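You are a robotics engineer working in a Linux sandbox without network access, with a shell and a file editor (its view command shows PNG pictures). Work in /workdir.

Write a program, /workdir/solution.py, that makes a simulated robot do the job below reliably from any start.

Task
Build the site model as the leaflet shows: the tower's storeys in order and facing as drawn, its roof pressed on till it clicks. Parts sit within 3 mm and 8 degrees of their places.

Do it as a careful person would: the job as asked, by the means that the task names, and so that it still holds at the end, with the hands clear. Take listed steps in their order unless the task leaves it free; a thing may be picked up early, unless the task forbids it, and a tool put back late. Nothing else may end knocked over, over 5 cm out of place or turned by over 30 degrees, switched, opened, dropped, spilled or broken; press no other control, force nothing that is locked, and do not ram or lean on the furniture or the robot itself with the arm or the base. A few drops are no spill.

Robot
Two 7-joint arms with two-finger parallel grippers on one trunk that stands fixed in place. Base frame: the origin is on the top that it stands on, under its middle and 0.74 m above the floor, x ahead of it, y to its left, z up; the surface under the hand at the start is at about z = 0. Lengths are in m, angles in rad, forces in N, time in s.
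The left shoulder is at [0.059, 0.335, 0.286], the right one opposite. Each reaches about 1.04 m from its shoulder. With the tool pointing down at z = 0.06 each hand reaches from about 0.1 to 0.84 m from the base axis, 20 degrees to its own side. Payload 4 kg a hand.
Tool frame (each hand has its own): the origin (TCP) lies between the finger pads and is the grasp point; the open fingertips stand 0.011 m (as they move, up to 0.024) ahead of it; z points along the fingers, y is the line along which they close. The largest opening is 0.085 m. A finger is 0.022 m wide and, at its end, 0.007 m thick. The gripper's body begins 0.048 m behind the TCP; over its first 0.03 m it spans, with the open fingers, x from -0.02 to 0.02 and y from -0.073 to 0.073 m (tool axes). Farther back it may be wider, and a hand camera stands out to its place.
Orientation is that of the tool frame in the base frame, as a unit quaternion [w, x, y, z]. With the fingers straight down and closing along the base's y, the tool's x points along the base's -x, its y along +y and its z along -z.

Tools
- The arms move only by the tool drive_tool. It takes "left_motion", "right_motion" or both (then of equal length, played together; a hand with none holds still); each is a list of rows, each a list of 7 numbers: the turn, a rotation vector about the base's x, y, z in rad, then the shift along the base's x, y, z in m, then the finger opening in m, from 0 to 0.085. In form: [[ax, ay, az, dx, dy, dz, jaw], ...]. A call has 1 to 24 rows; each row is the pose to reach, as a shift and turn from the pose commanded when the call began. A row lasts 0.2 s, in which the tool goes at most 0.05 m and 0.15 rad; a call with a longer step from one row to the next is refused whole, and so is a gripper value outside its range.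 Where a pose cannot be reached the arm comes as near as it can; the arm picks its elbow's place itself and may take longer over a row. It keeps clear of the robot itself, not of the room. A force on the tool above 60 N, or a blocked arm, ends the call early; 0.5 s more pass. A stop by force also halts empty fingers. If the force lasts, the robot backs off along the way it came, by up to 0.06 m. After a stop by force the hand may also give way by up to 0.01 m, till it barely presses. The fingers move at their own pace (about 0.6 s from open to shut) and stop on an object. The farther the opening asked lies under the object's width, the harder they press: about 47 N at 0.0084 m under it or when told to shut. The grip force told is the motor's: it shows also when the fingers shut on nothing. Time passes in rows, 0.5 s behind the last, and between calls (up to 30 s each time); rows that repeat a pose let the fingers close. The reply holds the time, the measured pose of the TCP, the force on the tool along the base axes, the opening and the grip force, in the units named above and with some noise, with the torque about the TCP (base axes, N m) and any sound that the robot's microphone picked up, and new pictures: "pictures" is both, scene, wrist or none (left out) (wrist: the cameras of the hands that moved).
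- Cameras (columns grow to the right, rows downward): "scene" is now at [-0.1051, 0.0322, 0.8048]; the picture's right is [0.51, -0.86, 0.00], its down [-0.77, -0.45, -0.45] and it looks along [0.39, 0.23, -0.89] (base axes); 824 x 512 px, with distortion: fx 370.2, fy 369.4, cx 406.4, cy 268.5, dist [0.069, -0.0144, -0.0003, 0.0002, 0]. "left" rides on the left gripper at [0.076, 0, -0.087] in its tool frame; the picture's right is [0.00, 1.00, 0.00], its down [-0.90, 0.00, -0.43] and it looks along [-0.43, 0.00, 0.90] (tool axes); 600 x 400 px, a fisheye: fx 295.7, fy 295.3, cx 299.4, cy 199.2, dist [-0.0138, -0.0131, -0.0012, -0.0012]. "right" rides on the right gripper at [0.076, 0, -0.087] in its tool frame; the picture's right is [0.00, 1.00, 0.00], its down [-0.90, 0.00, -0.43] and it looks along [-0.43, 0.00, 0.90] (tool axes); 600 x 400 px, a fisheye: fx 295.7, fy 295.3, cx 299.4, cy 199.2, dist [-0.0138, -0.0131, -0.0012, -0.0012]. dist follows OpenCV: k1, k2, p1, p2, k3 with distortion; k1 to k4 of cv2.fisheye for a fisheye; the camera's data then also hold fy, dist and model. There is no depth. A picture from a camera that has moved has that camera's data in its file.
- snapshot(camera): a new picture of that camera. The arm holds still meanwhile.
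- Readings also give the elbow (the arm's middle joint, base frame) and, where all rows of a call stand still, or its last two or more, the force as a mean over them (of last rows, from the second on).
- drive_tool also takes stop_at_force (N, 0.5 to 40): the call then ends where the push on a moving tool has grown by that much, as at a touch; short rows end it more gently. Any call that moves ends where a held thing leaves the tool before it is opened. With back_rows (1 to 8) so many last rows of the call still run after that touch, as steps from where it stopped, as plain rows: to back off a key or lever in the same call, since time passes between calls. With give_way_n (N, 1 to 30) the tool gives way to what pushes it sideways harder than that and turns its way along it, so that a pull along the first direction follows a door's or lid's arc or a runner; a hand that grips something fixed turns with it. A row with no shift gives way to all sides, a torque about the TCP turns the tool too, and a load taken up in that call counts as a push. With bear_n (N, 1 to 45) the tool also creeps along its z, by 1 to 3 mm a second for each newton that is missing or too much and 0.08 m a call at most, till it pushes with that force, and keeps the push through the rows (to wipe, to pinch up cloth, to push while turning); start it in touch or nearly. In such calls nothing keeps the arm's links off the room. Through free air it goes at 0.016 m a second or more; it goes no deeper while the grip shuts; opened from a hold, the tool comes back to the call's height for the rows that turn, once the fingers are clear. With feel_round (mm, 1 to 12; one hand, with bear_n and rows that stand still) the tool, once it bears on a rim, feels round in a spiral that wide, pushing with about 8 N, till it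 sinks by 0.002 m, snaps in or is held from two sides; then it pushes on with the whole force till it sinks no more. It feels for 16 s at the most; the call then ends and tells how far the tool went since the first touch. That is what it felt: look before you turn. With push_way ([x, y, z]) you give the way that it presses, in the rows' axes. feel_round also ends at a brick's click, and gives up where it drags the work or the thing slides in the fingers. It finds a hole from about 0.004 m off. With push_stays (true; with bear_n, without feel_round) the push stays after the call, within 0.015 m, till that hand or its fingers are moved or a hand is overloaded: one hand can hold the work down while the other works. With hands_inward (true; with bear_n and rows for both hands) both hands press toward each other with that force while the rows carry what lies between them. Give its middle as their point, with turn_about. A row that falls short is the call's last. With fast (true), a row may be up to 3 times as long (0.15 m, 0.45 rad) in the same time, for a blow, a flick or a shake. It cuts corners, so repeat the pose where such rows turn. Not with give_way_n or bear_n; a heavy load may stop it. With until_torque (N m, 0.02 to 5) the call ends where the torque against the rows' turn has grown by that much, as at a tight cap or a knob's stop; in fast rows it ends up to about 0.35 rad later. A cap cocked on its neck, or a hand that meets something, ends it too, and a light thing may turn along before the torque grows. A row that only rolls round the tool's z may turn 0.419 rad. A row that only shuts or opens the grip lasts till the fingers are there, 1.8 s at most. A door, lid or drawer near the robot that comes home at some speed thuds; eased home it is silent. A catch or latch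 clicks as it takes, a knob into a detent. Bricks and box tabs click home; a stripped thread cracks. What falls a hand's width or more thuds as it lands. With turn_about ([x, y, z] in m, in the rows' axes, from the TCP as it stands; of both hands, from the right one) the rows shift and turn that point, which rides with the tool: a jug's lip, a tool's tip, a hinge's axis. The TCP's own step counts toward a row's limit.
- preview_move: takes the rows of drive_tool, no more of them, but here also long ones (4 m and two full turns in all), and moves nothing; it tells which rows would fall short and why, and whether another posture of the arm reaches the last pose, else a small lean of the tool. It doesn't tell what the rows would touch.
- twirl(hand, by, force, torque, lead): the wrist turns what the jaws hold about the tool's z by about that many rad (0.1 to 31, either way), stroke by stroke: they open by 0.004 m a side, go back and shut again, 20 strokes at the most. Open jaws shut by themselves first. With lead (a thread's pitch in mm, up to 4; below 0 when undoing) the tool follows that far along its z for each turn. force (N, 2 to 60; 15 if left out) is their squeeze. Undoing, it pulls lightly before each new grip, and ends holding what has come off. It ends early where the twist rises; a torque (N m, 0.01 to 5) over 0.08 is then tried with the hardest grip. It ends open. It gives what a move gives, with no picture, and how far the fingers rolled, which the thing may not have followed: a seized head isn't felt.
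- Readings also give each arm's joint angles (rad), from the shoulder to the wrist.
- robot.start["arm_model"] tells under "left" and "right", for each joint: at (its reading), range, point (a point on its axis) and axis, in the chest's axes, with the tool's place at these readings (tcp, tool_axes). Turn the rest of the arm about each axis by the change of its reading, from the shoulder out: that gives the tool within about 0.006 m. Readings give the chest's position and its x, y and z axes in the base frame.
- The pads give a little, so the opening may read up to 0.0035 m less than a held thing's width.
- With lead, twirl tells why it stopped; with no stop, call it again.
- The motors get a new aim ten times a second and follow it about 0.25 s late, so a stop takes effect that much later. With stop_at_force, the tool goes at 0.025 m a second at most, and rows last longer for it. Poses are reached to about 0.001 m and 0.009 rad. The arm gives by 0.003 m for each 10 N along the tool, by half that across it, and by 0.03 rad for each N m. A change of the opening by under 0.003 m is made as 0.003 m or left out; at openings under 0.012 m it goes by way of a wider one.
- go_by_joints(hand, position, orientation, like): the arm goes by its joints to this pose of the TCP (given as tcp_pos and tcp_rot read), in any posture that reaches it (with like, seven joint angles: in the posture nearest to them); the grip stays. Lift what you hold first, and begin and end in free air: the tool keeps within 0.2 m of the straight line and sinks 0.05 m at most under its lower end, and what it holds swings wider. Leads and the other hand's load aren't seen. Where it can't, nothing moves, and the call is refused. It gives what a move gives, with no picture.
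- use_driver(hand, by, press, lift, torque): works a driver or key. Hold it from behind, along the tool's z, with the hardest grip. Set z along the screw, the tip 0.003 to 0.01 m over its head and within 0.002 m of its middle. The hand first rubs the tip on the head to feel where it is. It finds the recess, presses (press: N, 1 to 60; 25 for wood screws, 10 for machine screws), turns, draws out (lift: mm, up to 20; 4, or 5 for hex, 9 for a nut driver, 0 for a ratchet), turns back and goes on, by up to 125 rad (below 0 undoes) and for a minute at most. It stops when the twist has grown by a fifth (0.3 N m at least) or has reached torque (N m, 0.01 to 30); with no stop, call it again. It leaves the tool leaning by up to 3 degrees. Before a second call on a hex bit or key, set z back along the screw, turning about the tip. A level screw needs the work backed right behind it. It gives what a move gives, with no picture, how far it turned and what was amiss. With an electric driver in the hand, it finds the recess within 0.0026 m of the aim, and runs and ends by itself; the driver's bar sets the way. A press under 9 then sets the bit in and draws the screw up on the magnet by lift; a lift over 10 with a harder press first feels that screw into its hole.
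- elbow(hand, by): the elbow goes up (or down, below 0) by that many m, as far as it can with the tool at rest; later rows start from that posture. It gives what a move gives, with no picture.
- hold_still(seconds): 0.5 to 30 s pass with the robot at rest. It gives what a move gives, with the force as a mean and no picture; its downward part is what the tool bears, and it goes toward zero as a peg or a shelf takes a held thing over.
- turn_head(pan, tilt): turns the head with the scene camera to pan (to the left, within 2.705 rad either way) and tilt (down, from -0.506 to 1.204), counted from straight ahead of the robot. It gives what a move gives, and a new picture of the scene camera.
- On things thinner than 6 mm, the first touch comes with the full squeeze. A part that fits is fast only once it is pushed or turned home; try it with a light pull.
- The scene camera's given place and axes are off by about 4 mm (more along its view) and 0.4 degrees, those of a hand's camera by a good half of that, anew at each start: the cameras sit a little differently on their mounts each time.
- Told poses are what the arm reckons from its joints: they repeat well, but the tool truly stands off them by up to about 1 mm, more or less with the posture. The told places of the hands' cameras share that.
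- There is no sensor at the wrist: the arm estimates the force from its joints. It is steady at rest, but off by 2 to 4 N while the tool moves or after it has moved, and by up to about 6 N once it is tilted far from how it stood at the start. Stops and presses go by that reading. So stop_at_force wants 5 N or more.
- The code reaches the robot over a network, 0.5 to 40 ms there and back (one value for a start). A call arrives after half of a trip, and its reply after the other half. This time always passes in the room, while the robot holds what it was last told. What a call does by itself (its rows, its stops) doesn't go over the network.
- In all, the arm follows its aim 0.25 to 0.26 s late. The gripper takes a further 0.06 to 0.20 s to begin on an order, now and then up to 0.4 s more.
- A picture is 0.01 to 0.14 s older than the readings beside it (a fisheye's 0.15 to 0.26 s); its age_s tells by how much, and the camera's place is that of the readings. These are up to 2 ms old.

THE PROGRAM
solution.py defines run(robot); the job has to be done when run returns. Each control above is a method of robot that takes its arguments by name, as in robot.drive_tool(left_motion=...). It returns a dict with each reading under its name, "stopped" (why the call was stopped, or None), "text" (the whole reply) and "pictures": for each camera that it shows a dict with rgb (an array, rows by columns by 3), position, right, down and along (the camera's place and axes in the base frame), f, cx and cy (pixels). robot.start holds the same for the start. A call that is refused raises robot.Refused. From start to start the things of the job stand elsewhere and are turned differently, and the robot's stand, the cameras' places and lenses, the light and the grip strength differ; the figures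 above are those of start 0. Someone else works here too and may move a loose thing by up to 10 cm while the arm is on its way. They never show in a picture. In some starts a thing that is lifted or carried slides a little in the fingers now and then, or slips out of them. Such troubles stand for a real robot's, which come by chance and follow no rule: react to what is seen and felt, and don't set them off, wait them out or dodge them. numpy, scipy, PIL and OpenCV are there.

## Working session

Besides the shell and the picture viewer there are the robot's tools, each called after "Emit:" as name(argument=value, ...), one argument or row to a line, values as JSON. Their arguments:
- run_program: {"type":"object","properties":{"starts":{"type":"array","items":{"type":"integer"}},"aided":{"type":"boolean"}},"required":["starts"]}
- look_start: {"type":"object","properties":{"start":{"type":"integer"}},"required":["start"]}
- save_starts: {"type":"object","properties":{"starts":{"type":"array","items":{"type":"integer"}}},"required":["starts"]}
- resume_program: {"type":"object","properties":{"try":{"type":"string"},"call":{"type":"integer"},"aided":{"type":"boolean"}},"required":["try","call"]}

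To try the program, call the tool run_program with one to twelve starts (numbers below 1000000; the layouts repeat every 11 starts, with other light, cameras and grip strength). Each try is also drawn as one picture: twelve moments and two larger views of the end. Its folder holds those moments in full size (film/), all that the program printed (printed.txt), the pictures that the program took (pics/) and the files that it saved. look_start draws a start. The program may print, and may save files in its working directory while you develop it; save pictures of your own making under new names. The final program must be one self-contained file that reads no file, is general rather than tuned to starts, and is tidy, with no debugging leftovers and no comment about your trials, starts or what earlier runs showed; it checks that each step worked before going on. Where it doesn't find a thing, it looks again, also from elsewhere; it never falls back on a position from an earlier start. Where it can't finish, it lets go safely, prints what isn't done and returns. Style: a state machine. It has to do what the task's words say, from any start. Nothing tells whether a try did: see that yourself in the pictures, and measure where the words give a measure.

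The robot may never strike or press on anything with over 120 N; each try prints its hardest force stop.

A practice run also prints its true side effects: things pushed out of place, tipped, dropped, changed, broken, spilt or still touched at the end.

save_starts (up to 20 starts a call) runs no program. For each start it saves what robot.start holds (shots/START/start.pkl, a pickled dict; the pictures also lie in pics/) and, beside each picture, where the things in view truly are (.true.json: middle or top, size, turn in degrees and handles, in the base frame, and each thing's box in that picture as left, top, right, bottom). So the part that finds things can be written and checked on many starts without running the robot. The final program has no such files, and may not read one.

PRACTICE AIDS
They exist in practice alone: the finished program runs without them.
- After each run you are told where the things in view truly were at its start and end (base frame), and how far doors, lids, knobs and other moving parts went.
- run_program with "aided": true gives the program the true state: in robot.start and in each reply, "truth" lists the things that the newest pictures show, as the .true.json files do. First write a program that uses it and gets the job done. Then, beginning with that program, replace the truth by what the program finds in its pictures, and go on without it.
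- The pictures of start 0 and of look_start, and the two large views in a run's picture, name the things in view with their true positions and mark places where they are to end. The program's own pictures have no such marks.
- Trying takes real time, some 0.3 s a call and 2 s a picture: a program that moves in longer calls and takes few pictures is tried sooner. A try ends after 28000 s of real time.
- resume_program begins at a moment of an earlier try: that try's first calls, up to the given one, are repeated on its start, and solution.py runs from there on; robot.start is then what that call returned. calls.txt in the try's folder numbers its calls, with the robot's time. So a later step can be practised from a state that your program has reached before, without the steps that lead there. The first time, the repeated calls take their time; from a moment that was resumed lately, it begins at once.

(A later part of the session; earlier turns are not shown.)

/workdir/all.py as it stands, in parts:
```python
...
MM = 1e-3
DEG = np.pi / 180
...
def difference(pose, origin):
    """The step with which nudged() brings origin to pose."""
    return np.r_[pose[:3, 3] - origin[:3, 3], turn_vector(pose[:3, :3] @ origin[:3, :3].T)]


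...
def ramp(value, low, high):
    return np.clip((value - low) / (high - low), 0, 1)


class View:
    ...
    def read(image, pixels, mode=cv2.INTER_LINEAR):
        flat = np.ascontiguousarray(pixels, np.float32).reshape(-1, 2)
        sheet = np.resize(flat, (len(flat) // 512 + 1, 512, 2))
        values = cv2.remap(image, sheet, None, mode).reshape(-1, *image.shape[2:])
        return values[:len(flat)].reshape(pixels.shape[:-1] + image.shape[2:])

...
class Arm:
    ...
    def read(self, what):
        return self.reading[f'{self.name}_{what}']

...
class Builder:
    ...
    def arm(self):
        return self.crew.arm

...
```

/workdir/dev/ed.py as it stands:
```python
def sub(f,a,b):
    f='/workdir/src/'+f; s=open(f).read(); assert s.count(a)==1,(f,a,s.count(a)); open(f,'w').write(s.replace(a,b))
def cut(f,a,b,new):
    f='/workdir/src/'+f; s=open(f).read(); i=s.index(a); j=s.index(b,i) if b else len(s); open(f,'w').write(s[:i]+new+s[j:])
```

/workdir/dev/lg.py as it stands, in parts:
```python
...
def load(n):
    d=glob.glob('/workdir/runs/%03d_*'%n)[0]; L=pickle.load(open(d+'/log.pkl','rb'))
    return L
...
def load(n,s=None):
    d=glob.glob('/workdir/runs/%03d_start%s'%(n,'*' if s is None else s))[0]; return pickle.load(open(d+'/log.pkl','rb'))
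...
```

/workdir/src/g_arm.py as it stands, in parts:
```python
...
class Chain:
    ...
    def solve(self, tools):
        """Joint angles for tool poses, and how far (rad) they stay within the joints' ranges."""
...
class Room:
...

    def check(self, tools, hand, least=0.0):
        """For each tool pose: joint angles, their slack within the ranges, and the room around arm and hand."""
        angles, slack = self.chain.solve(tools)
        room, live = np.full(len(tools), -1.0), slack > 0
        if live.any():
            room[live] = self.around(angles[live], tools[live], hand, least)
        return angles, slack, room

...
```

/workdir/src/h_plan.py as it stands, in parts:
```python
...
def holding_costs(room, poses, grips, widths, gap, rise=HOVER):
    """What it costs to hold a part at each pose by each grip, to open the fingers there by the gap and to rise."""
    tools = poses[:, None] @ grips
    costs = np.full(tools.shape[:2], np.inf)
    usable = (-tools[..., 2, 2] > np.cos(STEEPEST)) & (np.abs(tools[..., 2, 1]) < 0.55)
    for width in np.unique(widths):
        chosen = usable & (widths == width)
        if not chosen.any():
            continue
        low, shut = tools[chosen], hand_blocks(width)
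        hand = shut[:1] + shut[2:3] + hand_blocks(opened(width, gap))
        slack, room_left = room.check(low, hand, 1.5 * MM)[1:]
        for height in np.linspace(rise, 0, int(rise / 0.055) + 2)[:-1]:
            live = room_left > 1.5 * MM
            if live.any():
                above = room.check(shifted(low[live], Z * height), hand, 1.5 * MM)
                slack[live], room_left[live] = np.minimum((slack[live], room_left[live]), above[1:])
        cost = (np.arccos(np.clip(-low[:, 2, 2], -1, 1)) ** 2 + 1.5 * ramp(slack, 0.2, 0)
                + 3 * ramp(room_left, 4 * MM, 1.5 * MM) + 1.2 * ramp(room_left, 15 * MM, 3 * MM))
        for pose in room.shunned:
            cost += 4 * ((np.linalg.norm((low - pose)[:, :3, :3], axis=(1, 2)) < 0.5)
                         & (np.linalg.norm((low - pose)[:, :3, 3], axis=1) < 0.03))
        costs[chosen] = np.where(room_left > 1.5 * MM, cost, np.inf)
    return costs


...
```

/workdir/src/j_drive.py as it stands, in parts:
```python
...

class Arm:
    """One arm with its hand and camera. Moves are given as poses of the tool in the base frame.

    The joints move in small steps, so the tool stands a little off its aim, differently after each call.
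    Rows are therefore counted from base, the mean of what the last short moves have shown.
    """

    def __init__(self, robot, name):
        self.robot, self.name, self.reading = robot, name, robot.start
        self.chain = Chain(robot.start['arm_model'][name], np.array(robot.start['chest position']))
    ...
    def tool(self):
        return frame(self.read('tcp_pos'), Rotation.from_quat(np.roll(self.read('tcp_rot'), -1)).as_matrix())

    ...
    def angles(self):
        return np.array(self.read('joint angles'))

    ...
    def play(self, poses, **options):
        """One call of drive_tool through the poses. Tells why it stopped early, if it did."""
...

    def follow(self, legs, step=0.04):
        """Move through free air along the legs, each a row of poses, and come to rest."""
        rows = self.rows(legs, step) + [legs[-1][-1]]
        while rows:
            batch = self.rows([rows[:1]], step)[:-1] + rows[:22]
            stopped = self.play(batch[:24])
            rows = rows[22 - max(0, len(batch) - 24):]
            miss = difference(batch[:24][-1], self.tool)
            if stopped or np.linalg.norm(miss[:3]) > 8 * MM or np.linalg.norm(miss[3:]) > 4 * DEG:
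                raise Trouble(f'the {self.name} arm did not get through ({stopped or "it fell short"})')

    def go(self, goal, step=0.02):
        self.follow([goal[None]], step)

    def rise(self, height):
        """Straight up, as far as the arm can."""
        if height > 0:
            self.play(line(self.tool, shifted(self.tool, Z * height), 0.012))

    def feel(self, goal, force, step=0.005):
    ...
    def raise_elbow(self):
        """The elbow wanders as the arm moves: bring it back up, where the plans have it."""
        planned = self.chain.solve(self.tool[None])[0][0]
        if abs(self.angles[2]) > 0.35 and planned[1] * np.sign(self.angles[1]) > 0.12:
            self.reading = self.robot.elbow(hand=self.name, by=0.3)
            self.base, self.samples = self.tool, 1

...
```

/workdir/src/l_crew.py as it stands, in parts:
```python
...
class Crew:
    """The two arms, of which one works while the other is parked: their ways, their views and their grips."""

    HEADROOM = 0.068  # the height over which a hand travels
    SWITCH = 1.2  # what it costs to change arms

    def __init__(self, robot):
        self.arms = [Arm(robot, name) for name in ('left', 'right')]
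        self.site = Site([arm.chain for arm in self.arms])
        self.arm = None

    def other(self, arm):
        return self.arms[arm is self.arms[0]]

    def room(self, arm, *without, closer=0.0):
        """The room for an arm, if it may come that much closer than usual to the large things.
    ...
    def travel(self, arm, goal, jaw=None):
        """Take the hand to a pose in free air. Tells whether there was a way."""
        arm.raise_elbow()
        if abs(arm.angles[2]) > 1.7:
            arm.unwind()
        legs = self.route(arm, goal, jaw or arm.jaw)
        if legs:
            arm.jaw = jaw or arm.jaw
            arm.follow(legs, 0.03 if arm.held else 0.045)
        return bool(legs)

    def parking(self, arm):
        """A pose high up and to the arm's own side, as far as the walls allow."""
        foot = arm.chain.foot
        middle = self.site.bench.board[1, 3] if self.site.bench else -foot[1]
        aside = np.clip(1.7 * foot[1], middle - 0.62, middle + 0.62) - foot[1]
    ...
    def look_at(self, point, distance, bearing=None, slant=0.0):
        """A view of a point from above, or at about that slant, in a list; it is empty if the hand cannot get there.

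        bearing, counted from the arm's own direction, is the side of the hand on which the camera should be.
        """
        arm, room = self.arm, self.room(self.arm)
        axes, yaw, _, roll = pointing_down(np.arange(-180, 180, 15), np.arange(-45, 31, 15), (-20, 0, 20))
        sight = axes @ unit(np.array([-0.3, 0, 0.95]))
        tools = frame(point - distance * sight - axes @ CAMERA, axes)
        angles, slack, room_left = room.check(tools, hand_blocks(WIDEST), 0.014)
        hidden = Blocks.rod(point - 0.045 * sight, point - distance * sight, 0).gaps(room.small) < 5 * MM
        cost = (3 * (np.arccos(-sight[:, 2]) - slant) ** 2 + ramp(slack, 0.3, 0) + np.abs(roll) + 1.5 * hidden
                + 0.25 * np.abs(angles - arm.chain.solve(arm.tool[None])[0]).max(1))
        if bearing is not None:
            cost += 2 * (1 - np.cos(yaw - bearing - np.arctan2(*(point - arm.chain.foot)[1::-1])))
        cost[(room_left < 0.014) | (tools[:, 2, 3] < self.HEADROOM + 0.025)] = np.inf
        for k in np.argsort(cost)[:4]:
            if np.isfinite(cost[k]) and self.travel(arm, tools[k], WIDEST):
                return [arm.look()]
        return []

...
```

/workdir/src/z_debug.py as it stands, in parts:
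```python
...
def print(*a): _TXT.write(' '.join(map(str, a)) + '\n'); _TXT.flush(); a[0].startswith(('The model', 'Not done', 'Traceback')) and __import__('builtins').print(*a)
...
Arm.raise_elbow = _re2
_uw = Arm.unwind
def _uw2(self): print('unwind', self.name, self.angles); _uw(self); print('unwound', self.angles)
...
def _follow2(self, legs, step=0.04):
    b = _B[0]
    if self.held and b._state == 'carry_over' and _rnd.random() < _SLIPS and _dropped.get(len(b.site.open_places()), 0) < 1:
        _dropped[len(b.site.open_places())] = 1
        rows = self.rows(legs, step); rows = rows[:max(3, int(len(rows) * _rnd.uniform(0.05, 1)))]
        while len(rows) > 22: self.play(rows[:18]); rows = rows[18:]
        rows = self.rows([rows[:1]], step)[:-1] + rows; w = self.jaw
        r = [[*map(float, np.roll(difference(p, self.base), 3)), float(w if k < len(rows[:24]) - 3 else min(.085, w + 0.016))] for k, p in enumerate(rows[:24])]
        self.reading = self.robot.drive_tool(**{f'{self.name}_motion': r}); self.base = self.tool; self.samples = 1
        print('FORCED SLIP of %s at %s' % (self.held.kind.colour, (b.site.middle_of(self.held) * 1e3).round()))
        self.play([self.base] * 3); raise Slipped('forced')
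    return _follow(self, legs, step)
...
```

Emit:
run_program(
  starts=[167,169,171,173],
  aided=true,
)

```text
start 167: the program ran to its end; ended at 274 s after 180 calls; force stops 0; side effects: none; picture: runs/031_start167/film.png
truly, at the start (base frame, m): orange storey block middle [0.329, -0.168, 0.019], turned -90.0 degrees; white storey block middle [0.23, -0.145, 0.019], turned -47.0 degrees; teal storey block middle [0.01, -0.168, 0.011], turned 127.0 degrees; white storey block middle [0.406, -0.159, 0.017], turned 71.0 degrees; blue storey block middle [0.374, -0.035, 0.019], turned -90.0 degrees; market hall middle [0.376, -0.316, 0.027], turned 3.0 degrees; planetarium dome middle [0.356, -0.636, 0.029], turned -162.0 degrees; foot bridge middle [0.387, -0.392, 0.017], turned 28.0 degrees; model tree middle [0.062, -0.494, 0.024], turned 102.0 degrees; model tree middle [0.17, -0.589, 0.032], turned 141.0 degrees; model tree middle [-0.02, -0.429, 0.024], turned 134.0 degrees; tower roof middle [0.183, -0.002, 0.021], turned -94.0 degrees; control board leaflet middle [0.572, -0.125, 0.133], turned -90.0 degrees; site model leaflet middle [0.559, -0.599, 0.133], turned -86.0 degrees; model kit board middle [0.273, -0.35, 0.009], turned -90.0 degrees; site plate middle [0.236, -0.35, 0.077], turned -90.0 degrees
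truly, at the end (base frame, m): orange storey block middle [0.329, -0.168, 0.019], turned -90.0 degrees; white storey block middle [0.23, -0.145, 0.019], turned -47.0 degrees; teal storey block middle [0.01, -0.168, 0.011], turned 127.0 degrees; white storey block middle [0.406, -0.159, 0.017], turned 71.0 degrees; blue storey block middle [0.374, -0.035, 0.019], turned -90.0 degrees; market hall middle [0.282, -0.416, 0.048], turned 90.0 degrees; planetarium dome middle [0.192, -0.434, 0.05], turned 120.0 degrees; foot bridge middle [0.279, -0.061, 0.017], turned 45.0 degrees; model tree middle [0.062, -0.494, 0.024], turned 102.0 degrees; model tree middle [0.17, -0.589, 0.032], turned 141.0 degrees; model tree middle [-0.02, -0.429, 0.024], turned 134.0 degrees; tower roof middle [0.183, -0.002, 0.021], turned -94.0 degrees; drop off tray middle [0.458, 0.27, 0.03], turned -90.0 degrees
Not done: bridge, tree, tree, tree, orange storey, white storey, teal storey, white storey, blue storey, roof

start 169: the program ran to its end; ended at 806 s after 439 calls; force stops 0; side effects: none; picture: runs/031_start169/film.png
truly, at the start (base frame, m): orange storey block middle [0.422, -0.05, 0.019], turned -33.0 degrees; white storey block middle [0.04, -0.117, 0.011], turned -36.0 degrees; teal storey block middle [0.251, -0.006, 0.019], turned 107.0 degrees; white storey block middle [0.44, -0.128, 0.019], turned 2.0 degrees; blue storey block middle [0.463, 0.041, 0.017], turned 126.0 degrees; market hall middle [0.46, -0.269, 0.025], turned 139.0 degrees; planetarium dome middle [0.369, -0.495, 0.029], turned -19.0 degrees; foot bridge middle [0.452, -0.406, 0.016], turned 1.0 degrees; model tree middle [0.118, -0.444, 0.024], turned -146.0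 degrees; model tree middle [0.153, -0.24, 0.024], turned -130.0 degrees; model tree middle [0.251, -0.471, 0.032], turned 13.0 degrees; tower roof middle [0.412, 0.14, 0.022], turned 178.0 degrees; control board leaflet middle [0.622, 0.025, 0.133], turned -90.0 degrees; site model leaflet middle [0.622, -0.425, 0.133], turned -90.0 degrees; site plate middle [0.286, -0.2, 0.077], turned -90.0 degrees; model kit board middle [0.323, -0.2, 0.009], turned -90.0 degrees
truly, at the end (base frame, m): orange storey block middle [0.308, -0.143, 0.04], turned -90.0 degrees; white storey block middle [0.308, -0.154, 0.106], turned -90.0 degrees; teal storey block middle [0.308, -0.132, 0.084], turned 90.0 degrees; white storey block middle [0.308, -0.154, 0.062], turned -90.0 degrees; blue storey block middle [0.308, -0.132, 0.128], turned 90.0 degrees; market hall middle [0.332, -0.266, 0.048], turned 90.0 degrees; planetarium dome middle [0.243, -0.285, 0.05], turned -30.0 degrees; foot bridge middle [0.241, -0.204, 0.048], turned -90.0 degrees; model tree middle [0.23, -0.143, 0.053], turned 9.0 degrees; model tree middle [0.23, -0.1, 0.053], turned 170.0 degrees; model tree middle [0.281, -0.241, 0.053], turned 48.0 degrees; tower roof middle [0.308, -0.143, 0.157], turned 90.0 degrees
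The model is built.

start 171: the program ran to its end; ended at 540 s after 313 calls; force stops 0; side effects: none; picture: runs/031_start171/film.png
truly, at the start (base frame, m): orange storey block middle [0.411, 0.321, 0.019], turned 178.0 degrees; white storey block middle [0.095, 0.485, 0.011], turned 22.0 degrees; teal storey block middle [0.11, 0.414, 0.011], turned 4.0 degrees; white storey block middle [0.41, 0.469, 0.019], turned -163.0 degrees; blue storey block middle [0.317, 0.642, 0.017], turned 68.0 degrees; market hall middle [0.434, 0.25, 0.027], turned 172.0 degrees; planetarium dome middle [0.457, -0.009, 0.027], turned -17.0 degrees; foot bridge middle [0.43, 0.153, 0.017], turned 56.0 degrees; model tree middle [0.163, 0.359, 0.024], turned 122.0 degrees; model tree middle [0.142, 0.254, 0.024], turned -74.0 degrees; model tree middle [0.188, 0.065, 0.024], turned 13.0 degrees; tower roof middle [0.42, 0.562, 0.025], turned -152.0 degrees; site model leaflet middle [0.622, 0.075, 0.133], turned -90.0 degrees; control board leaflet middle [0.622, 0.525, 0.133], turned -90.0 degrees; site plate middle [0.286, 0.3, 0.077], turned -90.0 degrees; model kit board middle [0.323, 0.3, 0.009], turned -90.0 degrees
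truly, at the end (base frame, m): orange storey block middle [0.308, 0.357, 0.04], turned -90.0 degrees; white storey block middle [0.308, 0.346, 0.106], turned -90.0 degrees; teal storey block middle [0.308, 0.368, 0.084], turned 90.0 degrees; white storey block middle [0.308, 0.346, 0.062], turned -90.0 degrees; blue storey block middle [0.308, 0.368, 0.128], turned 90.0 degrees; market hall middle [0.332, 0.234, 0.048], turned 90.0 degrees; planetarium dome middle [0.242, 0.216, 0.05], turned 90.0 degrees; foot bridge middle [0.241, 0.296, 0.048], turned 90.0 degrees; model tree middle [0.229, 0.358, 0.053], turned 73.0 degrees; model tree middle [0.281, 0.261, 0.053], turned -38.0 degrees; model tree middle [0.23, 0.401, 0.053], turned -102.0 degrees; tower roof middle [0.308, 0.357, 0.157], turned -90.0 degrees
The model is built.

start 173: the program ran to its end; ended at 786 s after 432 calls; force stops 0; side effects: none; picture: runs/031_start173/film.png
truly, at the start (base frame, m): orange storey block middle [0.43, -0.103, 0.019], turned -92.0 degrees; white storey block middle [0.044, -0.187, 0.011], turned 14.0 degrees; teal storey block middle [0.238, -0.057, 0.019], turned -88.0 degrees; white storey block middle [0.466, -0.175, 0.016], turned -13.0 degrees; blue storey block middle [0.323, -0.049, 0.019], turned 71.0 degrees; market hall middle [0.478, -0.372, 0.019], turned 88.0 degrees; planetarium dome middle [0.354, -0.622, 0.029], turned -109.0 degrees; foot bridge middle [0.414, -0.46, 0.017], turned -156.0 degrees; model tree middle [0.14, -0.312, 0.024], turned -12.0 degrees; model tree middle [0.201, -0.493, 0.032], turned 177.0 degrees; model tree middle [0.277, -0.575, 0.032], turned 73.0 degrees; tower roof middle [0.406,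 0.01, 0.025], turned 107.0 degrees; site model leaflet middle [0.618, -0.557, 0.133], turned -89.0 degrees; control board leaflet middle [0.622, -0.075, 0.133], turned -90.0 degrees; site plate middle [0.286, -0.3, 0.077], turned -90.0 degrees; model kit board middle [0.323, -0.3, 0.009], turned -90.0 degrees
truly, at the end (base frame, m): orange storey block middle [0.308, -0.244, 0.04], turned -90.0 degrees; white storey block middle [0.309, -0.255, 0.106], turned -90.0 degrees; teal storey block middle [0.309, -0.233, 0.084], turned 90.0 degrees; white storey block middle [0.308, -0.255, 0.062], turned -90.0 degrees; blue storey block middle [0.308, -0.232, 0.128], turned 90.0 degrees; market hall middle [0.332, -0.367, 0.048], turned 90.0 degrees; planetarium dome middle [0.243, -0.385, 0.05], turned 180.0 degrees; foot bridge middle [0.241, -0.305, 0.048], turned 90.0 degrees; model tree middle [0.281, -0.341, 0.053], turned 107.0 degrees; model tree middle [0.231, -0.201, 0.053], turned -45.0 degrees; model tree middle [0.23, -0.243, 0.053], turned 117.0 degrees; tower roof middle [0.308, -0.244, 0.157], turned 90.0 degrees
The model is built.
```

```bash
cd /workdir && grep -vE "feel|elbow|confirm True|: True off|^    [a-z]+ \[" runs/031_start167/debug.txt | cut -c1-200 | head -60
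```

```text
[  0.0] find_bench (cpu 0.6) 
[ 15.9] survey (cpu 13.2) mount [-1.13 -0.21  2.6   0.05  0.06 -0.02]
[ 45.8] choose (cpu 0.4) >>> yellow right cost 2.7 w58 tilt 15 direct at [ 377. -316.   26.] up 1.00
[ 45.8] reach (cpu 1.1) m0.99 c0.99 q [-0.2  0.4  0.   2.2 -0.5  0.6 -0.9]
[ 62.4] grip (cpu 0.2) opening 58.0 force 37
[ 69.9] carry_over (cpu 0.1)  q [-0.3  0.4 -0.1  2.3  0.1  0.7  0.1]
[ 83.7] choose (cpu 0.9) >>> purple right cost 3.6 w50 tilt 22 direct at [ 357. -637.   29.] up 1.00
[ 83.7] reach (cpu 0.3) m0.81 c0.82 q [-0.6  0.6 -0.1  1.9  0.6  0.8  0.9]
[ 87.3] grip (cpu 0.2) opening 49.1 force 30
[ 94.3] carry_over (cpu 0.1)  q [-0.5  0.4  0.1  2.3  0.   0.8  0.1]
[107.7] choose (cpu 0.7) >>> pink right cost 10.9 w70 tilt 22 direct at [ 388. -392.   18.] up 1.00
[107.7] reach (cpu 0.7) m0.85 c0.95 q [-0.3  0.6  0.1  1.9 -0.3  0.9 -0.5]
[111.2] choose (cpu 0.6) >>> pink right cost 12.7 w18 tilt 0 STAGE [ 0.28 -0.06  0.01] at [ 388. -393.   17.] up 1.00
[111.2] reach (cpu 0.6) m0.95 c0.95 q [-0.4  0.4 -0.2  2.2  0.2  0.5  0.5]
[116.3] grip (cpu 0.1) opening 17.9 force 38
[123.7] carry_over (cpu 0.1)  q [ 0.7  0.6 -0.2  2.2  0.3  0.5 -0.4]
[128.7] set_down (cpu 0.1) 
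[134.4] choose (cpu 0.9) >>> pink left cost 8.0 w18 tilt 22 direct at [279. -61.  17.] up 1.00
      ~ left hand out of reach, approached as far as the arm can: row 18 (row 18: the arm would meet the robot's body; short by 0.02 m and 0.14 rad)
reach: the left arm did not get through (it fell short)
      ~ left hand out of reach, approached as far as the arm can: row 2 (row 2: the arm would meet the robot's body; short by 0.007 m and 0.0 rad)
      ~ left hand out of reach, approached as far as the arm can: row 1 (row 1: the arm would meet the robot's body; short by 0.031 m and 0.105 rad)
recover: the left arm did not get through (it fell short)
      ~ left hand out of reach, approached as far as the arm can: row 2 (row 2: the arm would meet the robot's body; short by 0.01 m and 0.0 rad)
      ~ left hand out of reach, approached as far as the arm can: row 1 (row 1: the arm would meet the robot's body; short by 0.031 m and 0.105 rad)
recover: the left arm did not get through (it fell short)
      ~ left hand out of reach, approached as far as the arm can: row 2 (row 2: the arm would meet the robot's body; short by 0.01 m and 0.0 rad)
      ~ left hand out of reach, approached as far as the arm can: row 1 (row 1: the arm would meet the robot's body; short by 0.031 m and 0.105 rad)
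recover: the left arm did not get through (it fell short)
      ~ left hand out of reach, approached as far as the arm can: row 2 (row 2: the arm would meet the robot's body; short by 0.01 m and 0.0 rad)
      ~ left hand out of reach, approached as far as the arm can: row 1 (row 1: the arm would meet the robot's body; short by 0.031 m and 0.105 rad)
recover: the left arm did not get through (it fell short)
      ~ left hand out of reach, approached as far as the arm can: row 2 (row 2: the arm would meet the robot's body; short by 0.01 m and 0.0 rad)
      ~ left hand out of reach, approached as far as the arm can: row 1 (row 1: the arm would meet the robot's body; short by 0.031 m and 0.105 rad)
recover: the left arm did not get through (it fell short)
      ~ left hand out of reach, approached as far as the arm can: row 2 (row 2: the arm would meet the robot's body; short by 0.01 m and 0.0 rad)
      ~ left hand out of reach, approached as far as the arm can: row 1 (row 1: the arm would meet the robot's body; short by 0.031 m and 0.105 rad)
recover: the left arm did not get through (it fell short)
      ~ left hand out of reach, approached as far as the arm can: row 2 (row 2: the arm would meet the robot's body; short by 0.01 m and 0.0 rad)
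      ~ left hand out of reach, approached as far as the arm can: row 1 (row 1: the arm would meet the robot's body; short by 0.031 m and 0.105 rad)
recover: the left arm did not get through (it fell short)
      ~ left hand out of reach, approached as far as the arm can: row 2 (row 2: the arm would meet the robot's body; short by 0.01 m and 0.0 rad)
      ~ left hand out of reach, approached as far as the arm can: row 1 (row 1: the arm would meet the robot's body; short by 0.031 m and 0.105 rad)
recover: the left arm did not get through (it fell short)
      ~ left hand out of reach, approached as far as the arm can: row 2 (row 2: the arm would meet the robot's body; short by 0.01 m and 0.0 rad)
      ~ left hand out of reach, approached as far as the arm can: row 1 (row 1: the arm would meet the robot's body; short by 0.031 m and 0.105 rad)
recover: the left arm did not get through (it fell short)
      ~ left hand out of reach, approached as far as the arm can: row 2 (row 2: the arm would meet the robot's body; short by 0.01 m and 0.0 rad)
      ~ left hand out of reach, approached as far as the arm can: row 1 (row 1: the arm would meet the robot's body; short by 0.031 m and 0.105 rad)
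recover: the left arm did not get through (it fell short)
      ~ left hand out of reach, approached as far as the arm can: row 2 (row 2: the arm would meet the robot's body; short by 0.01 m and 0.0 rad)
      ~ left hand out of reach, approached as far as the arm can: row 1 (row 1: the arm would meet the robot's body; short by 0.031 m and 0.105 rad)
recover: the left arm did not get through (it fell short)
      ~ left hand out of reach, approached as far as the arm can: row 2 (row 2: the arm would meet the robot's body; short by 0.01 m and 0.0 rad)
      ~ left hand out of reach, approached as far as the arm can: row 1 (row 1: the arm would meet the robot's body; short by 0.031 m and 0.105 rad)
recover: the left arm did not get through (it fell short)
      ~ left hand out of reach, approached as far as the arm can: row 2 (row 2: the arm would meet the robot's body; short by 0.01 m and 0.0 rad)
      ~ left hand out of reach, approached as far as the arm can: row 1 (row 1: the arm would meet the robot's body; short by 0.031 m and 0.105 rad)
recover: the left arm did not get through (it fell short)
      ~ left hand out of reach, approached as far as the arm can: row 2 (row 2: the arm would meet the robot's body; short by 0.01 m and 0.0 rad)
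```

View /workdir/runs/031_start167/film.png

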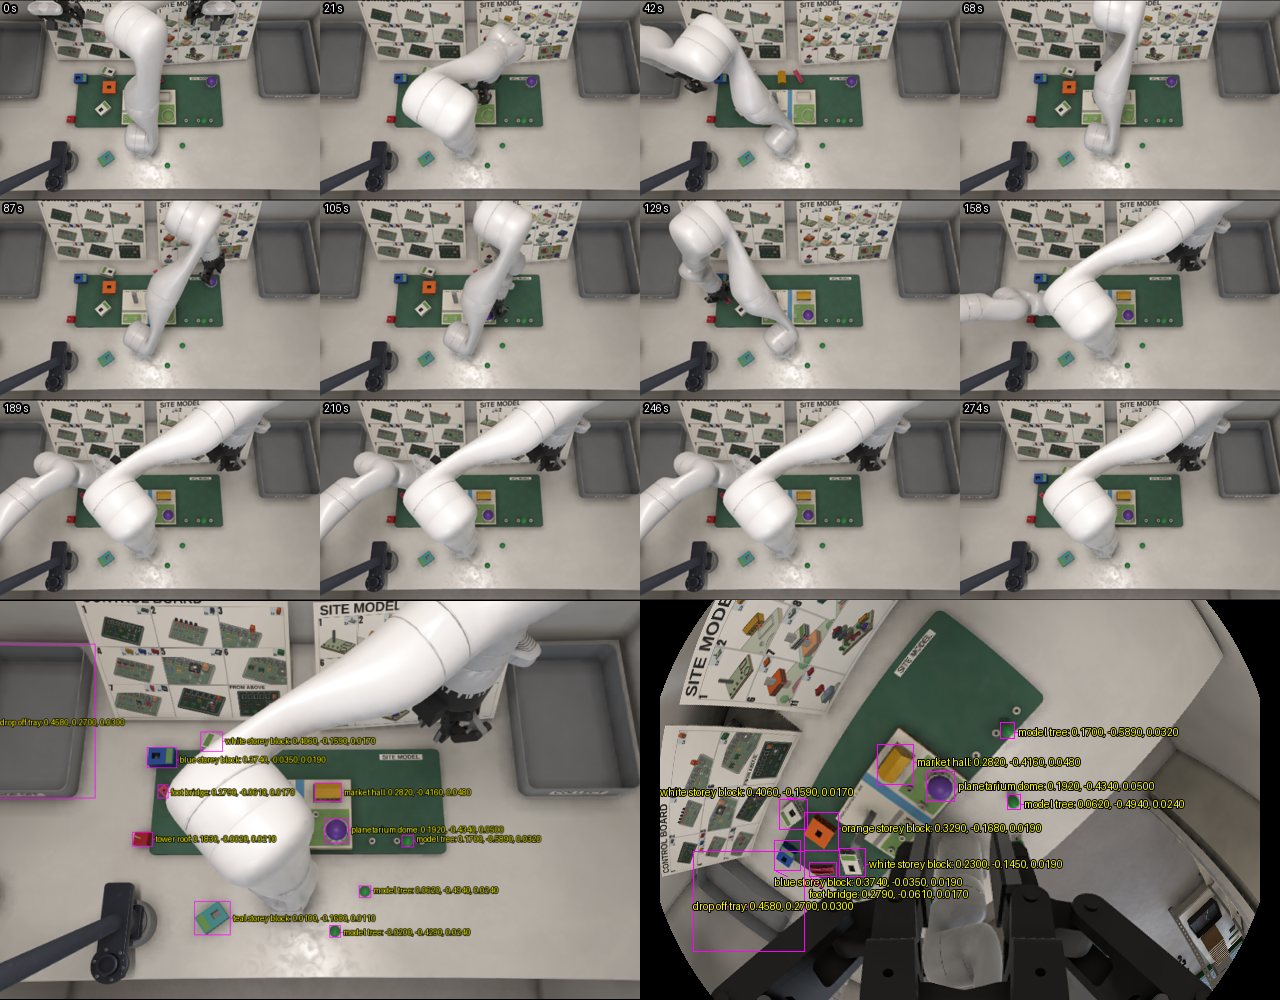

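```bash
cd /workdir && ls runs/031_start167 && grep -nE " 1(3[4-9]|[4-6][0-9])\." runs/031_start167/calls.txt | head -24; cat > /tmp/t6.py <<'E'
exec(open('/workdir/dev/lg.py').read())
L=load(31,167)
for i,e in list(enumerate(L))[-6:]: print(i,e['state'],e['arm'],round(e['time']),(e['tool'][:3,3]*1e3).round(),e['tool'][:3,2].round(2),e['tool'][:3,0].round(2))
E
python3 /tmp/t6.py; grep -l "meet the robot" runs/0{19,2,3}*/debug.txt runs/01*/printed.txt 2>/dev/null; grep -E "elbow" runs/031_start167/debug.txt | tail -4 | cut -c1-140
```

```text
calls.txt
debug.txt
film
film.png
log.pkl
pics
printed.txt
solution.py
74:74 134.4 s drive_tool
75:75 134.5 s snapshot
76:76 140.6 s drive_tool
77:77 146.7 s drive_tool
78:78 146.7 s snapshot
79:79 148.3 s elbow
80:80 153.6 s drive_tool
81:81 157.7 s drive_tool
82:82 157.7 s snapshot
83:83 160.2 s elbow
84:84 165.6 s drive_tool
85:85 169.8 s drive_tool
22 reach right 116 [ 388. -393.   88.] [-0.01  0.01 -1.  ] [ 0.89  0.46 -0.  ]
23 grip right 120 [ 388. -392.   38.] [-0.01  0.01 -1.  ] [ 0.89  0.46 -0.  ]
24 set_down right 129 [279. -61.  54.] [-0. -0. -1.] [ 0.71  0.71 -0.  ]
25 verify right 134 [278. -60.  83.] [-0.01 -0.   -1.  ] [ 0.7   0.71 -0.01]
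26 reach left 147 [ 220. -275.  213.] [ 0.15 -0.39 -0.91] [ 0.93 -0.25  0.26]
27 reach left 158 [ 203. -254.  165.] [ 0.2  -0.54 -0.81] [ 0.23  0.83 -0.5 ]
runs/025_start143/debug.txt
runs/029_start159/debug.txt
runs/031_start167/debug.txt
    elbow [2.  0.8 1.3] -> [2.  0.8 1.3] tool [0. 0. 0. 0. 0. 0.] F [0.9, 0.0, -0.1] 
    elbow [2.  0.8 1.3] -> [2.  0.8 1.3] tool [0. 0. 0. 0. 0. 0.] F [0.8, 0.0, -0.1] 
    elbow [2.  0.8 1.3] -> [2.  0.8 1.3] tool [0. 0. 0. 0. 0. 0.] F [0.8, 0.1, -0.1] 
    elbow [2.  0.8 1.3] -> [2.  0.8 1.3] tool [0. 0. 0. 0. 0. 0.] F [0.8, 0.1, -0.2] 
```

```bash
cd /workdir && sed -n '/134.4\] choose/,+9p' runs/031_start167/debug.txt | cut -c1-170; grep -B3 -A4 "meet the robot" runs/025_start143/debug.txt | cut -c1-170; grep -h "elbow" runs/02[2-7]*/debug.txt runs/031_start1{69,71,73}/debug.txt | sed 's/.*-> \[\([^]]*\)\].*/\1/' | awk '{a=$3<0?-$3:$3; h[int(a*5)/5]++} END{for(k in h) print k,h[k]}' | sort -n | tr '\n' ';'; sed -n 85,92p runs/031_start167/calls.txt
```

```text
[134.4] choose (cpu 0.9) >>> pink left cost 8.0 w18 tilt 22 direct at [279. -61.  17.] up 1.00
    elbow [1.6 0.6 0.5] -> [1.5 0.6 0.3] tool [ 0.2 -0.4  0.6 -0.  -0.1  0. ] F [2.5, 0.9, -0.3] 
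    elbow [1.7 0.6 0.4] -> [1.6 0.5 0.2] tool [-0.5  0.1 -0.1 -0.   0.   0.2] F [0.1, 0.7, 1.3] 
      ~ left hand out of reach, approached as far as the arm can: row 18 (row 18: the arm would meet the robot's body; short by 0.02 m and 0.14 rad)
reach: the left arm did not get through (it fell short)
      ~ left hand out of reach, approached as far as the arm can: row 2 (row 2: the arm would meet the robot's body; short by 0.007 m and 0.0 rad)
    elbow [2.  0.8 1.3] -> [2.  0.8 1.3] tool [-0.1  0.  -0.2  0.   0.   0. ] F [0.8, 0.2, -0.2] 
      ~ left hand out of reach, approached as far as the arm can: row 1 (row 1: the arm would meet the robot's body; short by 0.031 m and 0.105 rad)
recover: the left arm did not get through (it fell short)
      ~ left hand out of reach, approached as far as the arm can: row 2 (row 2: the arm would meet the robot's body; short by 0.01 m and 0.0 rad)
[362.5] choose (cpu 3.4) 
[362.5] examine (cpu 1.2) green [121. 315.  11.] up 0.07 m0.56
[369.7] choose (cpu 5.9) >>> green right cost 18.6 w6 tilt 97 STAGE [0.33 0.1  0.02] at [121. 315.  11.] up 0.07
      ~ right hand out of reach, approached as far as the arm can: row 6 (row 6: the arm would meet the robot's body; short by 0.002 m and 0.052 rad)
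[369.7] reach (cpu 0.4) m0.67 c0.57 q [ 1.2  1.  -0.2  0.9 -0.2  1.2 -0.7]
    #45 confirm True [ 0.29 -0.4  -0.25  0.35 -0.52 -0.64] m0.60 c0.37
[378.4] grip (cpu 0.2) opening 5.2 force 37
[384.8] carry_over (cpu 0.2)  q [ 0.9  0.9 -0.2  1.4  0.2  1.   0.1]
0 54;0.2 212;0.4 175;0.6 27;0.8 4;85 169.8 s drive_tool
86 170.7 s drive_tool
87 171.6 s elbow
88 172.8 s drive_tool
89 173.8 s drive_tool
90 174.6 s elbow
91 176.0 s drive_tool
92 176.9 s drive_tool
```

```bash
cd /workdir && cat > /tmp/e.py <<'E'
exec(open('/workdir/dev/ed.py').read())
sub('j_drive.py',"""class Arm:
""",'''class HeldUp(Trouble):
    """An arm did not get to the end of its way."""


class Arm:
''')
cut('j_drive.py',"    def follow(self","    def go(self",'''    def follow(self, legs, step=0.04):
        """Move through free air along the legs, each a row of poses, and come to rest."""
        rows = self.rows(legs, step) + [legs[-1][-1]]
        for k, batch in enumerate(np.array_split(rows, len(rows) // 16 + 1)):
            if k:
                self.raise_elbow()
            stopped = self.play([*self.rows([batch[:1]], step)[:-1], *batch])
            miss = difference(batch[-1], self.tool)
            if stopped or np.linalg.norm(miss[:3]) > 8 * MM or np.linalg.norm(miss[3:]) > 4 * DEG:
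                raise HeldUp(f'the {self.name} arm did not get through ({stopped or "it fell short"})')

    def retrace(self, legs):
        """Go back to the start of a way, from wherever on it the tool stands."""
        gaps = [np.linalg.norm((leg - self.tool) * (1, 1, 1, 4), axis=(1, 2)) for leg in legs]
        last = np.argmin([gap.min() for gap in gaps])
        passed = [*legs[:last], legs[last][:np.argmin(gaps[last]) + 1]]
        self.follow([leg[::-1] for leg in reversed(passed)], 0.03)

''')
sub('l_crew.py',"""            arm.follow(legs, 0.03 if arm.held else 0.045)
""","""            try:
                arm.follow(legs, 0.03 if arm.held else 0.045)
            except HeldUp:
                arm.shunned.append(goal)
                arm.retrace(legs)
                raise
""")
sub('l_crew.py',"""Tells whether there was a way.\"\"\"
        arm.raise_elbow()
        if abs(arm.angles[2]) > 1.7:""","""Tells whether there was a way; if held up on it, go back.\"\"\"
        arm.raise_elbow()
        if abs(arm.angles[2]) > self.WOUND:""")
sub('l_crew.py',"""    SWITCH = 1.2  # what it costs to change arms
""","""    SWITCH = 1.2  # what it costs to change arms
    WOUND = 1.2  # the angle of the third joint from which an arm is too far from the planned postures
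""")
sub('g_arm.py',"""    def check(self, tools""",'''    def wariness(self, tools):
        """What the tool poses cost for being like ones that gave trouble."""
        return sum(4 * ((np.linalg.norm((tools - pose)[:, :3, :3], axis=(1, 2)) < 0.5)
                        & (np.linalg.norm((tools - pose)[:, :3, 3], axis=1) < 0.03)) for pose in self.shunned)

    def check(self, tools''')
cut('h_plan.py',"        for pose in room.shunned:","        costs[chosen] =","")
sub('h_plan.py',"cost = (np.arccos(np.clip(-low[:, 2, 2], -1, 1)) ** 2 + 1.5 * ramp(slack, 0.2, 0)\n","cost = (np.arccos(np.clip(-low[:, 2, 2], -1, 1)) ** 2 + 1.5 * ramp(slack, 0.2, 0) + room.wariness(low)\n")
sub('l_crew.py',"                + 0.25 * np.abs(angles - arm.chain.solve(arm.tool[None])[0]).max(1))","                + 0.25 * np.abs(angles - arm.chain.solve(arm.tool[None])[0]).max(1) + room.wariness(tools))")
sub('z_debug.py',"_uw = Arm.unwind","""_rt = Arm.retrace
def _rt2(self, legs): print('retrace', self.name, self.angles); _rt(self, legs); print('retraced', self.angles)
Arm.retrace = _rt2
_uw = Arm.unwind""")
sub('z_debug.py',"if self.held and b._state == 'carry_over' and _rnd","if self.held and b._state == 'carry_over' and step == 0.03 and _rnd")
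E
python3 /tmp/e.py; python3 dev/lint.py; python3 - <<'E'
import pickle,numpy as np,glob
Q=np.array([[pickle.load(open(f,'rb'))[a+'_joint angles'] for a in ('left','right')] for f in glob.glob('/workdir/shots/*/start.pkl')])
print(np.abs(Q).max((0,1)).round(2), np.unique(Q[:,:,2].round(1)))
E
```

```text
never read: ['_']
no docstring: ['bridge_shape', 'plate_shape', 'storey', 'passable']
[1.   0.76 1.6  1.74 0.35 1.73 2.78] [-0.2 -0.1  0.   0.1  0.2  0.3  0.4  0.5  0.6  0.7  0.8  0.9  1.   1.6]
```

```bash
cd /workdir && ls && wc -l src/*.py && cat dev/mk.sh && cat src/z_debug.py
```

```text
__pycache__
all.py
dev
pics
runs
shots
solution.py
src
src_before_tidy
start0
v
   103 src/a_geometry.py
   173 src/b_kit.py
   120 src/c_view.py
   156 src/d_fit.py
   118 src/e_hand.py
   119 src/f_parts.py
   167 src/g_arm.py
    75 src/h_plan.py
   187 src/i_find.py
   143 src/j_drive.py
   190 src/k_site.py
   255 src/l_crew.py
   394 src/m_build.py
   120 src/z_debug.py
  2320 total
#!/bin/sh
cd /workdir; if [ "$1" = final ]; then cat src/[a-y]_*.py > solution.py; else cat src/[a-z]_*.py > solution.py; fi; python3 -m py_compile solution.py && wc -l solution.py


# ---- development only
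import pickle as _pk, time as _tm, traceback as _tb
np.set_printoptions(precision=2, suppress=True, linewidth=200)
_LOG = []
_TXT = open('debug.txt', 'w')
def print(*a): _TXT.write(' '.join(map(str, a)) + '\n'); _TXT.flush(); a[0].startswith(('The model', 'Not done', 'Traceback')) and __import__('builtins').print(*a)
_B = [None]
def _dd(a, b): return difference(a, b) * np.r_[1e3, 1e3, 1e3, 57.3, 57.3, 57.3]
def _name(b, t): return next(n for n, k in b.site.kinds.items() if k is t.kind)
def _wrap_state(name):
    f = getattr(Builder, name)
    def g(self):
        _B[0] = self; self._state = name
        t = max(a.reading['time'] for a in self.crew.arms); c = _tm.process_time()
        try: r = f(self)
        except Exception as x:
            if not isinstance(x, Trouble): print(_tb.format_exc())
            raise
        m = self.move; o = ''
        if name == 'choose' and m and r == self.reach:
            o = '>>> %s %s cost %.1f w%d tilt %d %s at %s up %.2f' % (m.kind.colour, m.arm.name, m.cost, m.width * 1e3, np.arccos(-m.grip[2, 2]) / DEG * -np.sign(m.grip[2, 0]), 'direct' if m.place else 'STAGE %s' % m.goal[:3, 3], (self.site.middle_of(m.thing) * 1e3).round(), m.thing.estimate.pose[2, 2])
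        if name == 'survey':
            o = 'mount %s' % _dd(self.arm.mount, np.eye(4))
            for th in self.site.things:
                e = th.estimate; o += '\n    %s %s yaw %d tilt %d m%.2f c%.2f' % (th.kind.colour, (carry(e.pose, th.kind.shape.middle) * 1e3).round(), np.arctan2(e.pose[1, 0], e.pose[0, 0]) / DEG, np.arccos(min(1, e.pose[2, 2])) / DEG, e.match, e.colour)
        if name == 'reach' and m: o = 'm%.2f c%.2f' % (m.thing.estimate.match, getattr(m.thing.estimate, 'colour', 9))
        if name == 'grip': o = 'opening %.1f force %.0f' % (self.arm.opening * 1e3, self.arm.read('grip_force'))
        if self.arm and name in ('reach', 'carry_over'): o += ' q %s' % (self.arm.angles.round(1))
        if name == 'examine': o = ' '.join('%s %s up %.2f m%.2f' % (th.kind.colour, (self.site.middle_of(th) * 1e3).round(), th.estimate.pose[2, 2], th.estimate.match) for th in self.site.loose(self.site.open_places()[0][0].kind))
        if name in ('recover', 'search'): o = 'lacking %s' % [n for n in self.site.kinds if self.site.lacking(n)]
        if o or name not in ('align', 'insert', 'release', 'verify'): print('[%5.1f] %s (cpu %.1f) %s' % (t, name, _tm.process_time() - c, o))
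        return r
    g.__name__ = name
    setattr(Builder, name, g)
for _n in 'find_bench survey choose examine nudge search reach grip carry_over set_down align insert release recover retreat report verify press press_home inspect put_aside give_up'.split():
    if hasattr(Builder, _n): _wrap_state(_n)
def _look2(self):
    r = self.robot.snapshot(camera=self.name); b = _B[0]; p = dict(r['pictures'][self.name]); s = b.site
    p['jpg'] = cv2.imencode('.png', p['rgb'])[1]; rgb = p.pop('rgb')
    m = b.move
    _LOG.append(dict(state=b._state, pic=p, truth=r.get('truth'), tool=self.tool, opening=self.opening, mount=self.mount, arm=self.name, time=self.reading['time'],
                     plate=s.bench.plate.pose if s.bench else None, board=s.bench.board if s.bench else None, feet=s.bench.feet if s.bench else None,
                     things=[(_name(b, t), s.pose_of(t), t.place is not None, t.holder is not None, m is not None and t is m.thing, t.estimate.cov) for t in s.things],
                     goal=m.goal if m and m.place else None))
    return self.view(r['pictures'][self.name])
Arm.look = _look2
_play = Arm.play
def _play2(self, poses, **o):
    try: return _play(self, poses, **o)
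    finally:
        t = self.reading['text']; extra = [l for l in t.split('\n') if not l.startswith(('left_', 'right_', 'time', 'chest', 'head', 'done', 'truth')) and 'joints allow' not in l and 'changed by as much as was asked' not in l]
        if extra: print('      ~', ' / '.join(extra)[:330])
Arm.play = _play2
_sh = Site.sight_held
def _sh2(self, thing, view):
    before = thing.estimate; e = _sh(self, thing, view)
    self._last = 'inhand %s m%.2f%s' % (_dd(inverse(thing.holder.tool) @ e.pose, before.pose), e.match, '' if before is thing.estimate else ' SLID')
    if before is not thing.estimate: print('    SLID', self._last)
    return e
Site.sight_held = _sh2
_ip = Site.in_place
def _ip2(self, thing, view):
    r = _ip(self, thing, view); goal = (self.sight_plate(view) or self.bench.plate).pose @ thing.place.pose
    e = fit([view], thing.kind.shape, Estimate(goal, spread(1.2, 1.5)), self.bodies(thing)) if thing.kind.steady else self.socketed(thing, [view], goal)
    print('    #%d in place %s: %s off %s m%.2f s%d' % (len(_LOG) - 1, thing.kind.colour, r, _dd(e.pose, goal), e.match, e.support)); return r
Site.in_place = _ip2
_cf = Site.confirm
def _cf2(self, thing, view):
    k = thing.estimate; shape = thing.kind.shape; e = rated([view], shape, fit([view], shape, k.loosened(spread(0.7, 1)), self.bodies(thing)))
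    r = _cf(self, thing, view); print('    #%d confirm %s %s m%.2f c%.2f' % (len(_LOG) - 1, r, _dd(e.pose, k.pose), e.match, e.colour)); return r
Site.confirm = _cf2
_fe = Arm.feel
def _fe2(self, goal, force, step=0.005):
    r = _fe(self, goal, force, step); b = _B[0]
    if b._state == 'nudge': print('    nudge %s to %s: %s F %s' % (self.name, (goal[:3, 3] * 1e3).round(), r, self.read('contact_force')))
    if b._state in ('insert', 'press', 'set_down'): print('    feel %d: %s %s F %s' % (force, r, _dd(self.tool, b.seat), self.read('contact_force')))
    return r
Arm.feel = _fe2
_re = Arm.raise_elbow
def _re2(self):
    q, T, t = self.angles, self.tool, self.reading['time']; _re(self)
    if t != self.reading['time']: print('    elbow %s -> %s tool %s F %s' % (q[:3].round(1), self.angles[:3].round(1), _dd(self.tool, T).round(1), self.read('contact_force')), self.reading['stopped'] or '')
Arm.raise_elbow = _re2
_rt = Arm.retrace
def _rt2(self, legs): print('retrace', self.name, self.angles); _rt(self, legs); print('retraced', self.angles)
Arm.retrace = _rt2
_uw = Arm.unwind
def _uw2(self): print('unwind', self.name, self.angles); _uw(self); print('unwound', self.angles)
Arm.unwind = _uw2
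_SLIPS = 0.2
_BLIND = True
_rnd = np.random.default_rng(); _dropped = {}
_follow = Arm.follow
def _follow2(self, legs, step=0.04):
    b = _B[0]
    if self.held and b._state == 'carry_over' and step == 0.03 and _rnd.random() < _SLIPS and _dropped.get(len(b.site.open_places()), 0) < 1:
        _dropped[len(b.site.open_places())] = 1
        rows = self.rows(legs, step); rows = rows[:max(3, int(len(rows) * _rnd.uniform(0.05, 1)))]
        while len(rows) > 22: self.play(rows[:18]); rows = rows[18:]
        rows = self.rows([rows[:1]], step)[:-1] + rows; w = self.jaw
        r = [[*map(float, np.roll(difference(p, self.base), 3)), float(w if k < len(rows[:24]) - 3 else min(.085, w + 0.016))] for k, p in enumerate(rows[:24])]
        self.reading = self.robot.drive_tool(**{f'{self.name}_motion': r}); self.base = self.tool; self.samples = 1
        print('FORCED SLIP of %s at %s' % (self.held.kind.colour, (b.site.middle_of(self.held) * 1e3).round()))
        self.play([self.base] * 3); raise Slipped('forced')
    return _follow(self, legs, step)
Arm.follow = _follow2
_run = run
def run(robot):
    try:
        if robot.start['time'] > 5:
            global _SLIPS
            _SLIPS = 0; print('resumed', str(list(robot.start)))
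            robot.start['pictures'] = {c: robot.snapshot(camera=c)['pictures'][c] for c in ('scene', 'left', 'right')}
        if _BLIND:
            for p in robot.start['pictures'].values(): p['rgb'] = np.full_like(p['rgb'], 128)
        _run(robot)
    except Exception: print(_tb.format_exc())
    finally: _pk.dump(_LOG, open('log.pkl', 'wb'))
```

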